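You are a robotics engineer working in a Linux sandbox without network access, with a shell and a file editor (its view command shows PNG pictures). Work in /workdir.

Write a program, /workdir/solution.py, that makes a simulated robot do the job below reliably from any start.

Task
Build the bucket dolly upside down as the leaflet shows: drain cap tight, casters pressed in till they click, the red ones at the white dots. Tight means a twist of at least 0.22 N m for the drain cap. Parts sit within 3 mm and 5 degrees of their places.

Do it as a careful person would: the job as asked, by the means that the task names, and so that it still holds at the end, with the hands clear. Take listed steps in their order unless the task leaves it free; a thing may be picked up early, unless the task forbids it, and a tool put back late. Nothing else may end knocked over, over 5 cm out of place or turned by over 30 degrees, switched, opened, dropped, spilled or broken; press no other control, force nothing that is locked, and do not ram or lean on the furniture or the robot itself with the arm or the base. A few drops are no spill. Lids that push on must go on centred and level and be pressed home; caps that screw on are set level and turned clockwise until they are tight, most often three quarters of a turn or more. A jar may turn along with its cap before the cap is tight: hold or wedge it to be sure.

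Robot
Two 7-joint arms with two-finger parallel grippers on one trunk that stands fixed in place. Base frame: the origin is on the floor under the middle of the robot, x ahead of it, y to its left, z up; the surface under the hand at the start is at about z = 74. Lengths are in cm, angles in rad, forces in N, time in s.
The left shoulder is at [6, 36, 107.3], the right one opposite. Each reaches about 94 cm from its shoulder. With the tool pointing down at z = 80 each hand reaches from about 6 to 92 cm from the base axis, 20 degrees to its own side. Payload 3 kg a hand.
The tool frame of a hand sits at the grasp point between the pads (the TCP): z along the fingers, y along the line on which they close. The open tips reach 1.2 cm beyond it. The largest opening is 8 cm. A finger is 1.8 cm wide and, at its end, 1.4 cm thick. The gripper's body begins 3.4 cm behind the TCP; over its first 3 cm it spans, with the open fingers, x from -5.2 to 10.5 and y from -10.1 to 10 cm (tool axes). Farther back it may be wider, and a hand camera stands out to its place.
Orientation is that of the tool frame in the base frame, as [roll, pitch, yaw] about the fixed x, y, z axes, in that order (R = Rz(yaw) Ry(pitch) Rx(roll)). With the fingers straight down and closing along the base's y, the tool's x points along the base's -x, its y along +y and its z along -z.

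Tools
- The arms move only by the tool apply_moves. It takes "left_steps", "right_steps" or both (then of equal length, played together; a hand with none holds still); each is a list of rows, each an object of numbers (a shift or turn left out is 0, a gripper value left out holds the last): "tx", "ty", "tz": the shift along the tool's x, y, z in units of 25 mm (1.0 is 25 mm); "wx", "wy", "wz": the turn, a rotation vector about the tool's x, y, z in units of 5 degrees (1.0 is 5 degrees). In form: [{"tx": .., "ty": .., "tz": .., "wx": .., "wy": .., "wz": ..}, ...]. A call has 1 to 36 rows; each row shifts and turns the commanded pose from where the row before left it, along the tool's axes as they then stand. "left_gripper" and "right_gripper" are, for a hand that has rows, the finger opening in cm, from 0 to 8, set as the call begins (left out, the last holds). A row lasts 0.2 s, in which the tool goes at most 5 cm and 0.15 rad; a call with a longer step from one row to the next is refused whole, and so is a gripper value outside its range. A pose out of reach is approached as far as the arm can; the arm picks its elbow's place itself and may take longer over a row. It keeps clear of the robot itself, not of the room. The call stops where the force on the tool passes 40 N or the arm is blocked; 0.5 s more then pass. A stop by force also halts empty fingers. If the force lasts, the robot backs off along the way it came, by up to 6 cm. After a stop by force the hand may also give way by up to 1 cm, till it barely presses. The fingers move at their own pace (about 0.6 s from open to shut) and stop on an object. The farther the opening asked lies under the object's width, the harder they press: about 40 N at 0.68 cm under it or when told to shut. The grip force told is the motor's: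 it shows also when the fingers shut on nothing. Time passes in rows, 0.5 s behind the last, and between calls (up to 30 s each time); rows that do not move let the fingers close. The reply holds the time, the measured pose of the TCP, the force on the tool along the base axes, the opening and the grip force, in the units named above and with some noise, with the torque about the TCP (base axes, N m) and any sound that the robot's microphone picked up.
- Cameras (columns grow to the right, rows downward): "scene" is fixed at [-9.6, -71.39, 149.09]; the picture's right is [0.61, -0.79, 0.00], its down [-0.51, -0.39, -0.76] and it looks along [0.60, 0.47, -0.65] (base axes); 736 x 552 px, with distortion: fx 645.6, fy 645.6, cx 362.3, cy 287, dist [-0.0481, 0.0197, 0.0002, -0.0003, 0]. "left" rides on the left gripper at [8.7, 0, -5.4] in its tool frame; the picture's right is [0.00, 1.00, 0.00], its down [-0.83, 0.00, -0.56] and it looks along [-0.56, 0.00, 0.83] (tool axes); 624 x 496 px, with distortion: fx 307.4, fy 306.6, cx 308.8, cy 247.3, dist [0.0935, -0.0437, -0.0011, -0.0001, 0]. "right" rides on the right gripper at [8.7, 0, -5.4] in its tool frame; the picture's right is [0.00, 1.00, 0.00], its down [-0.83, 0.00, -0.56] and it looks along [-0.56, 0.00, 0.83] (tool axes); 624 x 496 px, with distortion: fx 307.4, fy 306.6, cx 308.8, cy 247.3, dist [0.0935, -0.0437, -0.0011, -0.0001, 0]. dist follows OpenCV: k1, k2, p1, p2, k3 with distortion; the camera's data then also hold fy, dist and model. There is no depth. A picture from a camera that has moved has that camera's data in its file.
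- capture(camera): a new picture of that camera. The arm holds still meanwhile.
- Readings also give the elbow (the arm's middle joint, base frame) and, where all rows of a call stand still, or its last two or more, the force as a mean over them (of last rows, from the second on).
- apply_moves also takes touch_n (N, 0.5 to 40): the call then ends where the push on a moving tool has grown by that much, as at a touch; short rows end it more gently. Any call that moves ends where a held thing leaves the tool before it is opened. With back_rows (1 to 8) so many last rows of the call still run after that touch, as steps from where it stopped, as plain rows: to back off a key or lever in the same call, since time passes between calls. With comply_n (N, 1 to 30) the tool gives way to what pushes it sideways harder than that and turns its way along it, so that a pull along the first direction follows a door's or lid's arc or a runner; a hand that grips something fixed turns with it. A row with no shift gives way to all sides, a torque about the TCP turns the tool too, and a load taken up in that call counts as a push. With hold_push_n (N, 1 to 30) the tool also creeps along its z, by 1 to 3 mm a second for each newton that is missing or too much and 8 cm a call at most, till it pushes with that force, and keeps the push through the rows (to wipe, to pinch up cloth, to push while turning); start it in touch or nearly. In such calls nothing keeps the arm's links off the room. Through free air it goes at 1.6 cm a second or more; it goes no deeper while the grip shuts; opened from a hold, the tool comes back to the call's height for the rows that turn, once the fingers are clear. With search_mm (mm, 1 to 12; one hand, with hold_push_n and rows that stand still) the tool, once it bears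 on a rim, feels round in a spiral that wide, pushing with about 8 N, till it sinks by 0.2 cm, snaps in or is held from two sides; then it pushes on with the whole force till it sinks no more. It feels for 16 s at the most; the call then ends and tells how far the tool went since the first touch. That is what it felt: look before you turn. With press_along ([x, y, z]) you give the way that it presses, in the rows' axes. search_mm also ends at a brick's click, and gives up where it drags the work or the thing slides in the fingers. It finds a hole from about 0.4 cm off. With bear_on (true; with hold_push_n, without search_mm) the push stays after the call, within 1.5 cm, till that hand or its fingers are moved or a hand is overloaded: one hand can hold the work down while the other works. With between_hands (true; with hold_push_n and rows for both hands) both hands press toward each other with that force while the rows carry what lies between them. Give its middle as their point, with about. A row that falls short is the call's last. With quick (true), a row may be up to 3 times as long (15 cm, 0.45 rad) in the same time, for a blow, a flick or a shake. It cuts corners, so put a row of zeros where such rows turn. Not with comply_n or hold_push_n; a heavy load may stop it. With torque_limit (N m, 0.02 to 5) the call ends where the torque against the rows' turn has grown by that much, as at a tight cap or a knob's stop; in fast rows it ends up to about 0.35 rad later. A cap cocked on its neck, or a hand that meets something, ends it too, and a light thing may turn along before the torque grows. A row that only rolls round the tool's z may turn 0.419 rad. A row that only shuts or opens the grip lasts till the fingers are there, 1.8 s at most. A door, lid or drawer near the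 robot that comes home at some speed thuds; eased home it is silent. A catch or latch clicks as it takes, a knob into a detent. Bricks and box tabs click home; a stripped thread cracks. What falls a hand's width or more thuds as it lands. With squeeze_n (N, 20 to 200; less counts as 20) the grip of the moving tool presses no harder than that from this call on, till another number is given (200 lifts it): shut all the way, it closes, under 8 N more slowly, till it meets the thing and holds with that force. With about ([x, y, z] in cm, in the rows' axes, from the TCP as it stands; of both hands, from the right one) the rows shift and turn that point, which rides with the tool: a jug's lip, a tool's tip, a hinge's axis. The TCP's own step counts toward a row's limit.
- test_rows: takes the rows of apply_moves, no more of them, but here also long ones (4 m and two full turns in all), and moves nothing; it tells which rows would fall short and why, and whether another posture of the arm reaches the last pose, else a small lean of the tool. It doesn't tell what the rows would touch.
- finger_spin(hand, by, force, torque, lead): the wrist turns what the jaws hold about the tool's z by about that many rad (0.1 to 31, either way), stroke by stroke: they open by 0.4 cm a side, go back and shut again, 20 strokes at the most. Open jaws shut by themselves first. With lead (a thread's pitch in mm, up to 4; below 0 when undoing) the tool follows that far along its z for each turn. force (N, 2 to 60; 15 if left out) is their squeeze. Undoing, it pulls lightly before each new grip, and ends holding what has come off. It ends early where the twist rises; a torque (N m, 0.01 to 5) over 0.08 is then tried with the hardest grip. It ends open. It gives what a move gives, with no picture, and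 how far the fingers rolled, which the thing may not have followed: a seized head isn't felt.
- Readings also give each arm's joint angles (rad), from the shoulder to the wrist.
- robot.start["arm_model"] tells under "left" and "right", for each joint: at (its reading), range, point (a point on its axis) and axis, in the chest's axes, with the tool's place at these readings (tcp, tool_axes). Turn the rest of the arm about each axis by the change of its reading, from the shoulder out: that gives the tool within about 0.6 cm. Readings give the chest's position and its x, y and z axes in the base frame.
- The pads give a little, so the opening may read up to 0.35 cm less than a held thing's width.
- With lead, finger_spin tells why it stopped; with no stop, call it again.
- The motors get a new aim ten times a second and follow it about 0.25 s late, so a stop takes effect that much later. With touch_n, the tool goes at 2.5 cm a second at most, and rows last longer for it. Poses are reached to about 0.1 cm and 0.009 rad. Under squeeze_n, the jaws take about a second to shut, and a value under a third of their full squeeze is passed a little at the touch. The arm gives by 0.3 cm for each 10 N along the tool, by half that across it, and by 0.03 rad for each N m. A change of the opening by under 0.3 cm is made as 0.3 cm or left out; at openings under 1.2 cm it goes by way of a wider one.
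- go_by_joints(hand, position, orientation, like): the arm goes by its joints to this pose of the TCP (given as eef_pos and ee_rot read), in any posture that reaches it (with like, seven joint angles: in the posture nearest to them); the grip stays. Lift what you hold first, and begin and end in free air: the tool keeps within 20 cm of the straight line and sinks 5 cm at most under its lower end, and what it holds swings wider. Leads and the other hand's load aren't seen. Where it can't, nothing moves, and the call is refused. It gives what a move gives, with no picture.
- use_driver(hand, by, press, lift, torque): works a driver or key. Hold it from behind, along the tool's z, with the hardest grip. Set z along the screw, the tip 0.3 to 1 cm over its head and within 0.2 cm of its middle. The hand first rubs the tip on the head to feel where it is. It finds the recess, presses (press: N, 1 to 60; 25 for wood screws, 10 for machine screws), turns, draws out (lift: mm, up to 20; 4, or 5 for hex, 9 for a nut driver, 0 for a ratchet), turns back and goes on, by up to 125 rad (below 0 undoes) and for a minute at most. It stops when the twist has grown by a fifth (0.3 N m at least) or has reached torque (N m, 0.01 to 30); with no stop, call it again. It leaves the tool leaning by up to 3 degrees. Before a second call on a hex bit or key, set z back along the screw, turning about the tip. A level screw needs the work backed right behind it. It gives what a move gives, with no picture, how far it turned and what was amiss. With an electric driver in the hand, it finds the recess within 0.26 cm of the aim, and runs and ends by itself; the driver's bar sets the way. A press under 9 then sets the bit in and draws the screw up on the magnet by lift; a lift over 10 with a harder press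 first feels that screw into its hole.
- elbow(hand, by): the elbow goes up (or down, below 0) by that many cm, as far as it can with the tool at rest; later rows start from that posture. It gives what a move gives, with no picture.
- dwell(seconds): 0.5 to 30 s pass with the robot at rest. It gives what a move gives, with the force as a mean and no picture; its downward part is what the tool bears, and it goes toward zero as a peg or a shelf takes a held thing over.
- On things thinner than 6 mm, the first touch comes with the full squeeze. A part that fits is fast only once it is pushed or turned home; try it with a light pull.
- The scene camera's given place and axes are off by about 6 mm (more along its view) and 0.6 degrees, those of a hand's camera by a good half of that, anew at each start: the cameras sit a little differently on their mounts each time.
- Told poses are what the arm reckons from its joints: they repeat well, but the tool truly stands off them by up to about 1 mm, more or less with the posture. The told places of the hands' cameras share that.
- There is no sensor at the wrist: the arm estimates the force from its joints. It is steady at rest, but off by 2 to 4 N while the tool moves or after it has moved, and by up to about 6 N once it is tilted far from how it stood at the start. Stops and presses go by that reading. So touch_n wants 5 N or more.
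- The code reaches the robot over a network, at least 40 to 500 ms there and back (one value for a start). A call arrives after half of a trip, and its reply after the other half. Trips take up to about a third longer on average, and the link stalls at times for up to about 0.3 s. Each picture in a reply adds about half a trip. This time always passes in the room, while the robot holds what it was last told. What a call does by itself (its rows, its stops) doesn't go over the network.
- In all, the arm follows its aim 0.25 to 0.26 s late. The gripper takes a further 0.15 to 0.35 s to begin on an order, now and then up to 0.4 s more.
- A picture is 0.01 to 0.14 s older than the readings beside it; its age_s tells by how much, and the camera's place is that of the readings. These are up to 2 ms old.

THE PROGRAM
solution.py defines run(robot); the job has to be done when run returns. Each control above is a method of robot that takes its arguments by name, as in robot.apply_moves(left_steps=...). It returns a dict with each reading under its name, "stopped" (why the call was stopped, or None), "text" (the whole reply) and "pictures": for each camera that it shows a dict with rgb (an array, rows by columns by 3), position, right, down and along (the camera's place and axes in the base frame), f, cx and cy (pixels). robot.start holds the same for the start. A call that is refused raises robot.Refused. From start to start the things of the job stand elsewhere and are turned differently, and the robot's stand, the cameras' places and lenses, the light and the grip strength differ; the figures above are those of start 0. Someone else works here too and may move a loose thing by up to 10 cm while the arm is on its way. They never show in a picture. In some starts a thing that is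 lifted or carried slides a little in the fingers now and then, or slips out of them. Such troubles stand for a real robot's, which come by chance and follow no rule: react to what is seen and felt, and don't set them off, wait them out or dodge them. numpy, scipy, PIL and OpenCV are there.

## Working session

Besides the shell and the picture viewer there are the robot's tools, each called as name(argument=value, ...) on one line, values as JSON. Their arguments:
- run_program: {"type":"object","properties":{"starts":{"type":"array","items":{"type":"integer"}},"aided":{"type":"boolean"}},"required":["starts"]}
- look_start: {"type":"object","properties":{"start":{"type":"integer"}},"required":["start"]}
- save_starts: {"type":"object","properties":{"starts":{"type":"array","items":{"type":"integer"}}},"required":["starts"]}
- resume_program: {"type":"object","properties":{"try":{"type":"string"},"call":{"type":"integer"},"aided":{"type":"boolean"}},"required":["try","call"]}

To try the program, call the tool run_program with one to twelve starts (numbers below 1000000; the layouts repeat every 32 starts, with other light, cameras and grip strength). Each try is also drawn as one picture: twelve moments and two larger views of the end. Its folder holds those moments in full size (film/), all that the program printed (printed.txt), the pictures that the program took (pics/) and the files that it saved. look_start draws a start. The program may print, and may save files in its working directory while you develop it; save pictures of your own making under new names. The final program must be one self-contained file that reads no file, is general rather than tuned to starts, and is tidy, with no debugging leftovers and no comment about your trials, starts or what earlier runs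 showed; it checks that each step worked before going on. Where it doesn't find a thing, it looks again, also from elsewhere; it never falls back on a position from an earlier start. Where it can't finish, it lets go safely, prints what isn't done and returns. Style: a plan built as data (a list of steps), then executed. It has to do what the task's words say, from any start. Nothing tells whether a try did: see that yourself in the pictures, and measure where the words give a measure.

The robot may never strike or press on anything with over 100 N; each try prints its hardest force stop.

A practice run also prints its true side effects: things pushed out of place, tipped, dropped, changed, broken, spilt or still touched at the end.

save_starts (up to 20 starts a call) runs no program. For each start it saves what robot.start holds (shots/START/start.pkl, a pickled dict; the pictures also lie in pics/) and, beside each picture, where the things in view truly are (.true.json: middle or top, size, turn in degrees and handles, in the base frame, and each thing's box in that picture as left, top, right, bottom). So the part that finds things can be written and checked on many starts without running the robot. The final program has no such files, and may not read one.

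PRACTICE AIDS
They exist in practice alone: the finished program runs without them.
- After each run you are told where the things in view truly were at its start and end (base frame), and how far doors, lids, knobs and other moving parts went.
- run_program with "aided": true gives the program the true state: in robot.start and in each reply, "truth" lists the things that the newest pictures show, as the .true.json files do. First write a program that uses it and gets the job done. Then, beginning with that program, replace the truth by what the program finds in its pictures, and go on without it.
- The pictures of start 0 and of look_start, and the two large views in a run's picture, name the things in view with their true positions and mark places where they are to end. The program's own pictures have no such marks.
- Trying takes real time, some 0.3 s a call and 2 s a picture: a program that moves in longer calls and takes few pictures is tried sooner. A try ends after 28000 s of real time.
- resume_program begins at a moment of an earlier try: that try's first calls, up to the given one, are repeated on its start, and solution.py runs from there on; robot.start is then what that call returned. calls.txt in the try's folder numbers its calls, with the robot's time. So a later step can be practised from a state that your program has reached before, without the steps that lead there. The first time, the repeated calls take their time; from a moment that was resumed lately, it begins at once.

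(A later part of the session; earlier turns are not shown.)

```bash
cd /workdir; ls; wc -l src/* dev.py lib0.py tmp/find.py; cat src/a_geometry.py
```

```text
dev.py
geo.py
lib0.py
pics
runs
shots
solution.py
src
start0
tmp
  218 src/a_geometry.py
   90 src/b_models.py
  228 src/c_vision.py
  227 src/d_search.py
   54 dev.py
   52 lib0.py
   22 tmp/find.py
  891 total
import itertools
from dataclasses import dataclass, field

import cv2
import numpy as np
from scipy import ndimage
from scipy.spatial.transform import Rotation

# ------------------------------------------------------------------ poses (4 x 4, lengths in cm)

X, Y, Z = np.eye(3)


def unit(v):
    v = np.asarray(v, float)
    return v / np.maximum(np.linalg.norm(v, axis=-1, keepdims=True), 1e-12)


def turn(vector):
    return Rotation.from_rotvec(vector).as_matrix()


def turn_vector(R):
    return Rotation.from_matrix(R).as_rotvec()


def pose(p=(0, 0, 0), R=None):
    T = np.eye(4)
    T[:3, 3] = p
    if R is not None:
        T[:3, :3] = R
    return T


def inverse(T):
    return pose(-T[:3, :3].T @ T[:3, 3], T[:3, :3].T)


def apply(T, points):
    return np.asarray(points, float) @ T[:3, :3].T + T[:3, 3]


def shifted(T, by):
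    return pose(T[:3, 3] + by, T[:3, :3])


def angle_between(a, b):
    return float(np.arccos(np.clip(unit(a) @ unit(b), -1, 1)))


def aligning(a, b):
    """The smallest rotation that takes direction a to direction b."""
    axis = np.cross(a, b)
    if np.linalg.norm(axis) < 1e-6:
        axis = np.cross(a, X if abs(a[0]) < 0.9 else Y)
    return turn(unit(axis) * angle_between(a, b))


def around(count):
    a = np.arange(count) * 2 * np.pi / count
    return np.stack([np.cos(a), np.sin(a), 0 * a], 1)


# ------------------------------------------------------------------ solids and models

SKIN = 0.015  # solids are taken this much smaller when they hide things, so none hides its own rim


def slab(start, way, low, high):
    """The stretch of t over which start + t * way lies between low and high."""
    way = np.where(np.abs(way) < 1e-9, 1e-9, way)
    a, b = (low - start) / way, (high - start) / way
    return np.minimum(a, b), np.maximum(a, b)


class Tube:
    """A cylinder about the z of its frame, bored if inner is over 0."""

    def __init__(self, outer, low, high, inner=0.0, frame=None, stuff=None, rims=(1, 1, 1)):
        self.outer, self.low, self.high, self.inner = outer, low, high, inner
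        self.frame = pose() if frame is None else frame
        self.back = inverse(self.frame)
        self.stuff, self.rims = stuff, rims  # rims: weights of the low rim, the high rim, the sides

    def edges(self, eye, spacing):
        found = []
        for radius in filter(None, (self.outer, self.inner)):
            ring = around(max(10, int(2 * np.pi * radius / spacing)))
            for height, weight in zip((self.low, self.high), self.rims):
                if weight:
                    found.append((ring * radius + height * Z, np.cross(Z, ring), weight))
        far = np.hypot(eye[0], eye[1])
        if far > self.outer and self.rims[2]:
            count = max(1, int((self.high - self.low) / spacing))
            heights = self.low + (np.arange(count) + 0.5) / count * (self.high - self.low)
            for side in (-1, 1):
                a = np.arctan2(eye[1], eye[0]) + side * np.arccos(self.outer / far)
                foot = self.outer * np.array([np.cos(a), np.sin(a), 0])
                found.append((foot + heights[:, None] * Z, np.tile(Z, (count, 1)), self.rims[2]))
        return found

    def crossed(self, start, way):
        """How long the rays run inside the solid."""
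        a = np.maximum(way[:, 0] ** 2 + way[:, 1] ** 2, 1e-12)
        middle = -(start[:, 0] * way[:, 0] + start[:, 1] * way[:, 1]) / a
        closest = start[:, 0] ** 2 + start[:, 1] ** 2 - a * middle ** 2
        first, last = slab(start[:, 2], way[:, 2], self.low + SKIN, self.high - SKIN)
        first = np.maximum(first, 0)

        def within(radius):
            half = np.sqrt(np.maximum(radius ** 2 - closest, 0) / a)
            return np.maximum(np.minimum(last, middle + half) - np.maximum(first, middle - half), 0)

        return within(self.outer - SKIN) - (within(self.inner + SKIN) if self.inner else 0)

    def distance(self, p):
        r = np.hypot(p[..., 0], p[..., 1])
        side = np.maximum(r - self.outer, self.inner - r) if self.inner else r - self.outer
        return box_distance(side, np.maximum(self.low - p[..., 2], p[..., 2] - self.high))

    def hull(self):
        return np.vstack([around(20) * self.outer + h * Z for h in (self.low, self.high)])

    def surface(self, spacing):
        found = []
        for radius in np.linspace(self.outer, self.inner, 2 + int((self.outer - self.inner) / spacing)):
            ring = around(max(1, int(np.ceil(2 * np.pi * radius / spacing)))) * radius
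            steps = int((self.high - self.low) / spacing) if radius == self.outer else 0
            found += [ring + h * Z for h in np.linspace(self.low, self.high, 2 + steps)]
        return np.vstack(found)


class Prism:
    """A convex polygon (anticlockwise) drawn out along the z of its frame."""

    def __init__(self, corners, low, high, frame=None, stuff=None, rims=(1, 1, 1)):
        self.corners = np.c_[np.array(corners, float), np.zeros(len(corners))]
        self.low, self.high = low, high
        self.frame = pose() if frame is None else frame
        self.back = inverse(self.frame)
        self.stuff, self.rims = stuff, rims
        self.sides = np.roll(self.corners, -1, 0) - self.corners
        self.normals = unit(np.cross(self.sides, Z))
        self.offsets = np.sum(self.normals * self.corners, 1)

    def edges(self, eye, spacing):
        found = []
        for corner, side in zip(self.corners, self.sides):
            lines = ((corner + self.low * Z, side), (corner + self.high * Z, side),
                     (corner + self.low * Z, (self.high - self.low) * Z))
            for (start, way), weight in zip(lines, self.rims):
                count = int(np.linalg.norm(way) / spacing)
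                if weight and count:
                    steps = (np.arange(count)[:, None] + 0.5) / count
                    found.append((start + steps * way, np.tile(unit(way), (count, 1)), weight))
        return found

    def crossed(self, start, way):
        first, last = slab(start[:, 2], way[:, 2], self.low + SKIN, self.high - SKIN)
        enter, leave = slab(start @ self.normals.T, way @ self.normals.T, -1e4, self.offsets - SKIN)
        first = np.maximum(np.maximum(first, 0), enter.max(1))
        return np.maximum(np.minimum(last, leave.min(1)) - first, 0)

    def distance(self, p):
        side = (p @ self.normals.T - self.offsets).max(-1)
        return box_distance(side, np.maximum(self.low - p[..., 2], p[..., 2] - self.high))

    def hull(self):
        return np.vstack([self.corners + h * Z for h in (self.low, self.high)])

    def surface(self, spacing):
        rim = np.vstack([c + s * np.linspace(0, 1, 1 + int(np.linalg.norm(s) / spacing), False)[:, None]
                         for c, s in zip(self.corners, self.sides)])
        low, high = self.corners.min(0), self.corners.max(0)
        face = np.stack(np.meshgrid(*(np.arange(low[i] + spacing / 2, high[i], spacing) for i in (0, 1)), [0]), -1)
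        face = face.reshape(-1, 3)
        face = face[(face @ self.normals.T < self.offsets).all(1)]
        heights = np.linspace(self.low, self.high, 2 + int((self.high - self.low) / spacing))
        return np.vstack([rim + h * Z for h in heights] + [face + self.low * Z, face + self.high * Z])


def box_distance(a, b):
    return np.where((a > 0) & (b > 0), np.hypot(a, b), np.maximum(a, b))


def block(x, y, z, **more):
    return Prism([(x[0], y[0]), (x[1], y[0]), (x[1], y[1]), (x[0], y[1])], *z, **more)


class Model:
    """A rigid thing as a union of solids."""

    def __init__(self, solids, spacing=0.3):
        self.solids, self.spacing = solids, spacing
        self.points = self.surface(2 * spacing)
        self.middle = (self.points.min(0) + self.points.max(0)) / 2
        self.radius = np.linalg.norm(self.points - self.middle, axis=1).max()

    def surface(self, spacing):
        return np.vstack([apply(s.frame, s.surface(spacing)) for s in self.solids])

    def hides(self, points, eye):
        way = unit(eye - points)
        hidden = np.zeros(len(points), bool)
        for s in self.solids:
            hidden |= s.crossed(apply(s.back, points), way @ s.frame[:3, :3]) > SKIN
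        return hidden

    def distance(self, points):
        return np.min([s.distance(apply(s.back, points)) for s in self.solids], 0)

    def outline(self, eye, coarse=1.0):
        """Points, tangents and weights of the edges that show from the eye (in the model's frame)."""
        found = [(apply(s.frame, p), t @ s.frame[:3, :3].T, np.full(len(p), w, float))
                 for s in self.solids for p, t, w in s.edges(apply(s.back, eye), self.spacing * coarse)]
        points, tangents, weights = (np.concatenate(column) for column in zip(*found))
        shown = ~self.hides(points, eye) & (np.abs(np.sum(unit(eye - points) * tangents, 1)) < 0.95)
        return points[shown], tangents[shown], weights[shown]
```

```bash
cd /workdir; cat src/b_models.py; cat src/c_vision.py
```

```text
# ------------------------------------------------------------------ the gripper (in the tool's frame)

CAMERA = np.array([8.7, 0, -5.4])
CAMERA_LEAN = 0.596  # between the tool's z and the camera's view
PAD = 0.3  # the pads' middle lies this far beyond the TCP
DOWN = np.diag([-1.0, 1.0, -1.0])


def finger_model(opening, margin=0.0):
    g, m = opening / 2, margin
    solids = []
    for side in (1, -1):
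        frame = pose(R=np.stack([side * Y, Z, side * X], 1))
        tip = [(g - m, -0.6 - m), (g + 1.45 + m, -0.6 - m), (g + 1.4 + m, 1.15 + m), (g - m, 1.15 + m)]
        link = [(g + 1.7 - m, -2.3), (g + 2.65 + m, -2.3), (g + 1.5 + m, -0.6), (g + 0.8 - m, -0.6)]
        solids += [Prism(tip, -0.9 - m, 0.9 + m, frame), Prism(link, -1.0 - m, 1.0 + m, frame),
                   block((g + 1.0 - m, g + 2.65 + m), (-3.6, -2.3), (-1.05 - m, 1.05 + m), frame=frame)]
    return Model(solids, 0.25)


HAND = Model([
    block((-2.4, 2.4), (-10.2, 10.2), (-11, -3.4)),
    block((-3.2, 3.2), (-4, 4), (-11, -6)),
    block((-5.3, -2.4), (-1.7, 1.7), (-8.2, -4.3)),
    block((2.4, 7.5), (-0.6, 0.6), (-10, -6.5)),
    block((7.3, 11.5), (-1.5, 1.5), (-8.4, -4.4)),
    Tube(8.9, -16, -11.2),
    Tube(6.0, -27, -16),
], 0.7)

# ------------------------------------------------------------------ the things (z up, origin under their middle)

PLATE, SOCKET_TOP, SPIGOT_TOP = 3.45, 6.2, 5.55
SOCKETS = 14.2 * around(5)
BRAKED = (2, 3)  # the sockets with the white dots
DOTS = np.array([turn(Z * k * 2 * np.pi / 5) @ [9.78, side * 1.8, PLATE] for k in BRAKED for side in (-1, 1)])
STEM, WHEEL = 2.4, np.array([1.5, 0, 6.4])


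def base_model():
    solids = [Tube(14.05, 0, PLATE, stuff="green", rims=(0, 1, 0)),
              Tube(1.52, PLATE, SPIGOT_TOP, 0.99, rims=(0, 1, 0.5))]
    for k, socket in enumerate(SOCKETS):
        solids += [Tube(1.695, PLATE, SOCKET_TOP, 0.835, pose(socket), rims=(0, 1, 1)),
                   Tube(2.93, PLATE - 1, PLATE - 0.01, 0, pose(socket), rims=(0, 1, 0)),
                   block((4.45, 11), (-0.19, 0.19), (PLATE, PLATE + 0.76), frame=pose(R=turn(Z * k * 2 * np.pi / 5)),
                         rims=(0, 0.3, 0))]
    return Model(solids + [Tube(1.0, 0, 0.02, 0, pose(dot), rims=(0, 2, 0)) for dot in DOTS])


def flanged_model(flange, body, bore, under, height, stuff):
    return Model([Tube(flange, under, height, bore, stuff=stuff, rims=(0.6, 1, 1)),
                  Tube(body, 0, under, bore, rims=(0.3, 0, 1))], 0.15)


def caster_model(tyre, braked):
    side = pose(R=np.stack([X, Z, -Y], 1))
    axle = pose(WHEEL) @ side
    cheek = [(-1.45, 3.05), (2.1, 3.05), (2.2, 6.65), (1.55, 7.1), (1.17, 7.1), (0.55, 6.65)]
    solids = [Tube(0.5, 0, STEM, rims=(0.5, 0, 1)), Tube(1.45, STEM, 3.05),
              block((-1.45, 2.1), (-1.3, 1.3), (3.05, 3.3), rims=(0.5, 0.2, 0)),
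              Tube(2.5, -0.6, 0.6, 0, axle, tyre), Tube(2.18, -1.0, 1.0, 0, axle, tyre, (0.5, 0.5, 0)),
              Tube(1.33, -1.03, 1.03, 0, axle, "black", (2, 2, 0)), Tube(0.33, -1.5, 1.5, 0, axle, rims=(0.4, 0.4, 0.4)),
              Prism(cheek, 1.1, 1.3, side, rims=(0.3, 1, 0)), Prism(cheek, -1.3, -1.1, side, rims=(1, 0.3, 0))]
    if braked:
        solids.append(block((2.1, 4.55), (-0.92, 0.92), (3.15, 3.55), stuff="black"))
    return Model(solids, 0.2)


def leaflet_model():
    board = pose(0.3 * Z, turn(-1.03 * Y))
    panels = [((0.8, 9.5), (-20.4, 0)), ((9.5, 18.4), (0, 10.2)), ((18.4, 27.3), (-10.2, 0)), ((9.5, 27.3), (-20.4, 20.4))]
    return Model([block((0, 30.5), (-21.3, 21.3), (-0.5, 0), frame=board, stuff="paper", rims=(0.3, 1, 0))]
                 + [block(up, across, (0, 0.02), frame=board, rims=(0, 0.4, 0)) for up, across in panels], 0.8)


BASE = base_model()
STRAINER = flanged_model(1.3, 0.9, 0.8, 1.6, 2.3, "steel")
SLEEVE = flanged_model(1.25, 0.8, 0.54, 2.25, 3.0, "white")
GASKET = Model([Tube(2.2, 0, 0.8, 1.66, stuff="orange", rims=(0.7, 1, 1))], 0.2)
BUMPER = Model([Tube(2.7, 0, 1.6, 1.8, stuff="black")], 0.25)
CAP = Model([Tube(2.1, 0, 2.78, stuff="yellow", rims=(1, 0.7, 1)),
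             block((-1.75, 1.75), (-0.28, 0.28), (2.78, 3.8), stuff="yellow", rims=(0, 0.7, 0.5))], 0.2)
RED_CASTER = caster_model("red", True)
GREY_CASTER = caster_model("tyre", False)
CASTER_RACK = Model([block((-13, 13), (-8.5, 8.5), (0, 2.8), stuff="wood", rims=(0.5, 1, 0.5))], 0.6)
SLEEVE_RACK = Model([block((-15.5, 15.5), (-2.4, 2.4), (0, 2.0), stuff="wood", rims=(0.5, 1, 0.5))], 0.6)
LEAFLET = leaflet_model()


# ------------------------------------------------------------------ pictures

# For each material the ramps (0, 1, 1, 0) of its log brightness, red over green and green over blue,
# all against the table's.
ANY, GREY = (-9, -8, 8, 9), (-0.14, -0.07, 0.07, 0.14)
STUFFS = {
    "green": (ANY, (-9, -8, -0.4, -0.2), ANY),
    "wood": (ANY, (0.1, 0.18, 0.36, 0.46), (0.12, 0.24, 0.6, 0.8)),
    "red": (ANY, (0.4, 0.7, 8, 9), (-0.6, -0.4, 0.15, 0.3)),
    "orange": (ANY, (0.33, 0.48, 8, 9), (0.12, 0.3, 8, 9)),
    "yellow": (ANY, (-0.05, 0.05, 0.35, 0.5), (0.6, 0.85, 8, 9)),
    "black": ((-9, -8, -0.95, -0.5), (-0.3, -0.1, 0.15, 0.5), (-0.3, -0.15, 0.1, 0.25)),
    "white": ((-0.25, 0.2, 8, 9), GREY, GREY),
    "steel": ((-2, -1.2, -0.3, 0.1), GREY, GREY),
    "tyre": ((-1.2, -0.8, -0.1, 0.15), (-0.14, -0.07, 0.04, 0.12), (-0.2, -0.12, -0.04, -0.005)),
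    "paper": ((-0.4, -0.1, 8, 9), (-0.01, 0.015, 0.07, 0.12), (-0.01, 0.02, 0.1, 0.16)),
}


class View:
    """A hand camera's picture, undistorted, with its edge maps and the fingers masked."""

    def __init__(self, picture, hand, tool, opening, correction, table, neutral=None):
        self.hand, self.tool = hand, tool
        self.told = pose(picture["position"], Rotation.from_matrix(
            np.stack([picture["right"], picture["down"], picture["along"]], 1)).as_matrix())
        self.focal = np.array([picture["f"], picture.get("fy", picture["f"])], float)
        self.centre = np.array([picture["cx"], picture["cy"]], float)
        self.correct(correction)
        K = np.array([[self.focal[0], 0, self.centre[0]], [0, self.focal[1], self.centre[1]], [0, 0, 1]])
        height, width = picture["rgb"].shape[:2]
        maps = cv2.initUndistortRectifyMap(K, np.array(picture.get("dist", np.zeros(5)), float), None, K,
                                           (width, height), cv2.CV_32FC1)
        self.rgb = cv2.remap(np.asarray(picture["rgb"], np.float32), *maps, cv2.INTER_CUBIC,
                             borderMode=cv2.BORDER_REPLICATE).clip(0, 255)
        self.clear = ((maps[0] > 3) & (maps[0] < width - 4) & (maps[1] > 3) & (maps[1] < height - 4)).astype(np.uint8)
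        self.clear[:3] = self.clear[-3:] = self.clear[:, :3] = self.clear[:, -3:] = 0
        self.fingers = finger_model(opening)
        self.clear &= 1 - self.cover(self.fingers, tool, 5)
        self.smooth = cv2.GaussianBlur(self.rgb, (0, 0), 0.7)
        self.du, self.dv = (cv2.Scharr(self.smooth, -1, *d, scale=1 / 32) for d in ((1, 0), (0, 1)))
        self.noise = max(0.7, float(np.median(np.linalg.norm(self.du[::3, ::3], axis=2))))
        r, g, b = np.moveaxis(np.log(self.smooth + 4), 2, 0)
        self.tones = np.stack([(r + g + b) / 3, r - g, g - b], -1)
        self.neutral = self.table_tone(table, neutral)
        self.tones -= self.neutral
        self.grains, self.stuffs = {}, {}

    def table_tone(self, table, otherwise):
        """The bare table's tone, against which colours are told."""
        spots = np.stack(np.meshgrid(np.arange(42, 84.0), np.arange(-55, 45.0), [table]), -1).reshape(-1, 3)
        tones = sample(self.tones, self.pixels(spots[self.shows(spots)]))
        tones = tones[(tones[:, 0] > 4.2) & (np.abs(tones[:, 1:]).max(1) < 0.16)]
        if otherwise is not None and len(tones) < 500:
            return otherwise
        return np.median(tones if len(tones) else self.tones.reshape(-1, 3), 0)

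    def stuff(self, name):
        """How much each pixel looks like a material, from 0 to 1."""
        if name not in self.stuffs:
            tones = cv2.GaussianBlur(self.tones, (0, 0), 1.2) if name in ("tyre", "paper") else self.tones
            self.stuffs[name] = self.clear * np.prod(
                [np.interp(tones[..., i], ramp, (0, 1, 1, 0)) for i, ramp in enumerate(STUFFS[name])], 0).astype(np.float32)
        return self.stuffs[name]

    def correct(self, correction):
        self.camera = self.told @ correction
        self.eye = self.camera[:3, 3]

    def local(self, points):
        return (np.asarray(points, float) - self.eye) @ self.camera[:3, :3]

    def pixels(self, points):
        p = self.local(points)
        return p[..., :2] / np.maximum(p[..., 2:], 0.5) * self.focal + self.centre

    def scale(self, point):
        """Pixels per cm at a point."""
        return self.focal[0] / max(self.local(point)[2], 0.5)

    def rays(self, pixels):
        flat = (np.asarray(pixels, float) - self.centre) / self.focal
        return unit(np.concatenate([flat, np.ones(flat.shape[:-1] + (1,))], -1) @ self.camera[:3, :3].T)

    def at_height(self, pixels, height):
        way = self.rays(pixels)
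        return self.eye + way * (height - self.eye[2]) / np.minimum(way[..., 2:], -0.05)

    def cover(self, model, T, grow=0):
        """A mask of the pixels that the hulls of a model's solids take."""
        mask = np.zeros(self.rgb.shape[:2], np.uint8)
        for solid in model.solids:
            corners = self.pixels(apply(T @ solid.frame, solid.hull())).clip(-5000, 5000)
            cv2.fillConvexPoly(mask, cv2.convexHull(np.round(corners).astype(np.int32)), 1)
        return cv2.dilate(mask, np.ones((2 * grow + 1,) * 2, np.uint8))

    def shows(self, points, mask=None):
        return sample(self.clear if mask is None else mask, self.pixels(points), cv2.INTER_NEAREST) > 0

    def grain(self, blur):
        """The edges' directions as doubled angles, about 1 long on a sharp edge and 0 where there is none."""
        if blur not in self.grains:
            if blur:
                self.grains[blur] = cv2.GaussianBlur(self.grain(0), (0, 0), blur) * np.hypot(1, blur / 1.2)
            else:
                du, dv = (d - 0.8 * cv2.GaussianBlur(d, (0, 0), 3) for d in (self.du, self.dv))
                uu, vv, uv = (np.einsum("ijk,ijk->ij", a, b) for a, b in ((du, du), (dv, dv), (du, dv)))
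                level = uu + vv + 0.5 * cv2.GaussianBlur(uu + vv, (0, 0), 2.5) + (2.5 * self.noise) ** 2
                self.grains[0] = np.stack([uu - vv, 2 * uv], -1) * (1.3 * self.clear / level)[..., None].astype(np.float32)
        return self.grains[blur]


def sample(image, pixels, how=cv2.INTER_LINEAR):
    """An image's values at pixels of any shape, 0 outside it."""
    flat = np.asarray(pixels, np.float32).reshape(-1, 2)
    padded = np.zeros((-(-(len(flat) + 1) // 256) * 256, 2), np.float32)
    padded[:len(flat)] = flat.clip(-9999, 9999)
    values = cv2.remap(image, padded.reshape(-1, 256, 2), None, how).reshape((len(padded),) + image.shape[2:])
    return values[:len(flat)].reshape(np.shape(pixels)[:-1] + image.shape[2:])


# ------------------------------------------------------------------ fitting models to edges

def seen_edges(model, T, view, others=()):
    """The model's edge points that the view can show: places, pixels, normals in the picture, weights."""
    points, tangents, weights = model.outline(apply(inverse(T), view.eye))
    points, tangents = apply(T, points), tangents @ T[:3, :3].T
    keep = view.shows(points)
    for other, where in others:
        back = inverse(where)
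        keep[keep] = ~other.hides(apply(back, points[keep]), apply(back, view.eye))
    points, tangents = points[keep], tangents[keep]
    pixels = view.pixels(points)
    along = view.pixels(points + 0.01 * tangents) - pixels
    stretch = np.linalg.norm(along, axis=1) / 0.01 / view.focal[0] * view.local(points)[:, 2]
    along = unit(along)
    return points, pixels, np.stack([-along[:, 1], along[:, 0]], 1), weights[keep] * np.minimum(stretch, 1)


def edge_offsets(model, T, view, reach, others=()):
    """For each edge point: its place, the pixels to the nearest strong edge, their change per cm, a weight."""
    points, pixels, normals, weights = seen_edges(model, T, view, others)
    steps = np.arange(-reach - 1, reach + 1.01, 0.5)
    line = pixels[:, None] + steps[None, :, None] * normals[:, None]
    du, dv = sample(view.du, line), sample(view.dv, line)
    nu, nv = normals[:, 0, None, None], normals[:, 1, None, None]
    across, lengthwise = np.linalg.norm(du * nu + dv * nv, axis=2), np.linalg.norm(dv * nu - du * nv, axis=2)
    before, here, after = across[:, :-2], across[:, 1:-1], across[:, 2:]
    peaks = (here >= before) & (here > after) & (lengthwise[:, 1:-1] < 0.6 * here) & (here > 1.5 * view.noise)
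    merit = peaks * np.sqrt(here) * np.exp(-0.5 * (steps[1:-1] / (0.6 * reach)) ** 2)
    pick = np.arange(len(points)), merit.argmax(1)
    offsets = steps[1:-1][pick[1]] + 0.25 * (after - before)[pick] / np.maximum((2 * here - before - after)[pick], 1e-6)
    weights = weights * peaks[pick] * here[pick] / (here[pick] + 5 * view.noise)
    p = view.local(points)
    slope = normals * view.focal / p[:, 2:]
    slope = np.c_[slope, -np.sum(slope * p[:, :2], 1) / p[:, 2]] @ view.camera[:3, :3].T
    return points, np.where(weights > 0, offsets, 0), slope, weights


def robust(offsets, reach):
    return 1 / (1 + (offsets / max(0.6, 0.35 * reach)) ** 2) ** 2


def solve_edges(rows, offsets, weights, reach, stiffness, drift):
    """Robust least squares for a step; stiffness pulls the total (drift + step) back to zero."""
    step = np.zeros(rows.shape[1])
    for _ in range(4):
        w = 0.25 * weights * robust(offsets - rows @ step, reach)
        step = np.linalg.solve((rows.T * w) @ rows + np.diag(stiffness + 1e-3), (rows.T * w) @ offsets - stiffness * drift)
    return step


def stepped(T, step, pivot):
    R = turn(step[3:])
    return pose(pivot + R @ (T[:3, 3] - pivot) + step[:3], R @ T[:3, :3])


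FREE = (3, 3, 3, 0.5, 0.5, 0.5)
LEVEL = (3, 3, 0.5, 1e-4, 1e-4, 0.5)
SEATED = (3, 3, 0.01, 1e-4, 1e-4, 0.5)


def fit(model, T, views, spread=FREE, reaches=(5, 3, 2, 1.5), others=()):
    """Moves a pose till the model's edges lie on the pictures' edges; spread is how far it may be off."""
    stiffness, drift = 1 / np.array(spread, float) ** 2, np.zeros(6)
    for reach in reaches:
        points, offsets, slopes, weights = (np.concatenate(column) for column in zip(
            *(edge_offsets(model, T, view, reach, others) for view in views)))
        pivot = apply(T, model.middle)
        step = solve_edges(np.c_[slopes, np.cross(points - pivot, slopes)], offsets, weights, reach, stiffness, drift)
        T, drift = stepped(T, step, pivot), drift + step
    return T


def support(model, T, views, others=()):
    """How well the pictures' edges bear out a pose (0 to about 1), and the length of edge in sight."""
    total = length = 0.0
    for view in views:
        _, pixels, normals, weights = seen_edges(model, T, view, others)
        total += np.sum(weights * np.sum(sample(view.grain(0), pixels) * doubled(normals), 1))
        length += weights.sum()
    return total / (length + 10), length * model.spacing


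def doubled(normals):
    return np.stack([normals[..., 0] ** 2 - normals[..., 1] ** 2, 2 * normals[..., 0] * normals[..., 1]], -1)


def calibrate(model, T, views, correction, reaches=(8, 5, 3, 2, 1.5, 1.5)):
    """Fits a level thing's pose together with the error of the camera's mount; gives both."""
    stiffness = 1 / np.array(LEVEL + (0.3, 0.3, 0.3, 0.006, 0.006, 0.006)) ** 2
    drift = np.r_[np.zeros(6), correction[:3, 3], turn_vector(correction[:3, :3])]
    for reach in reaches:
        pivot, found = apply(T, model.middle), []
        for view in views:
            view.correct(correction)
            points, offsets, slopes, weights = edge_offsets(model, T, view, reach)
            own = -slopes @ view.camera[:3, :3]
            found.append((np.c_[slopes, np.cross(points - pivot, slopes), own, np.cross(view.local(points), own)],
                          offsets, weights))
        step = solve_edges(*(np.concatenate(column) for column in zip(*found)), reach, stiffness, drift)
        T, drift = stepped(T, step[:6], pivot), drift + step
        correction = correction @ pose(step[6:9], turn(step[9:]))
    for view in views:
        view.correct(correction)
    return T, correction
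```

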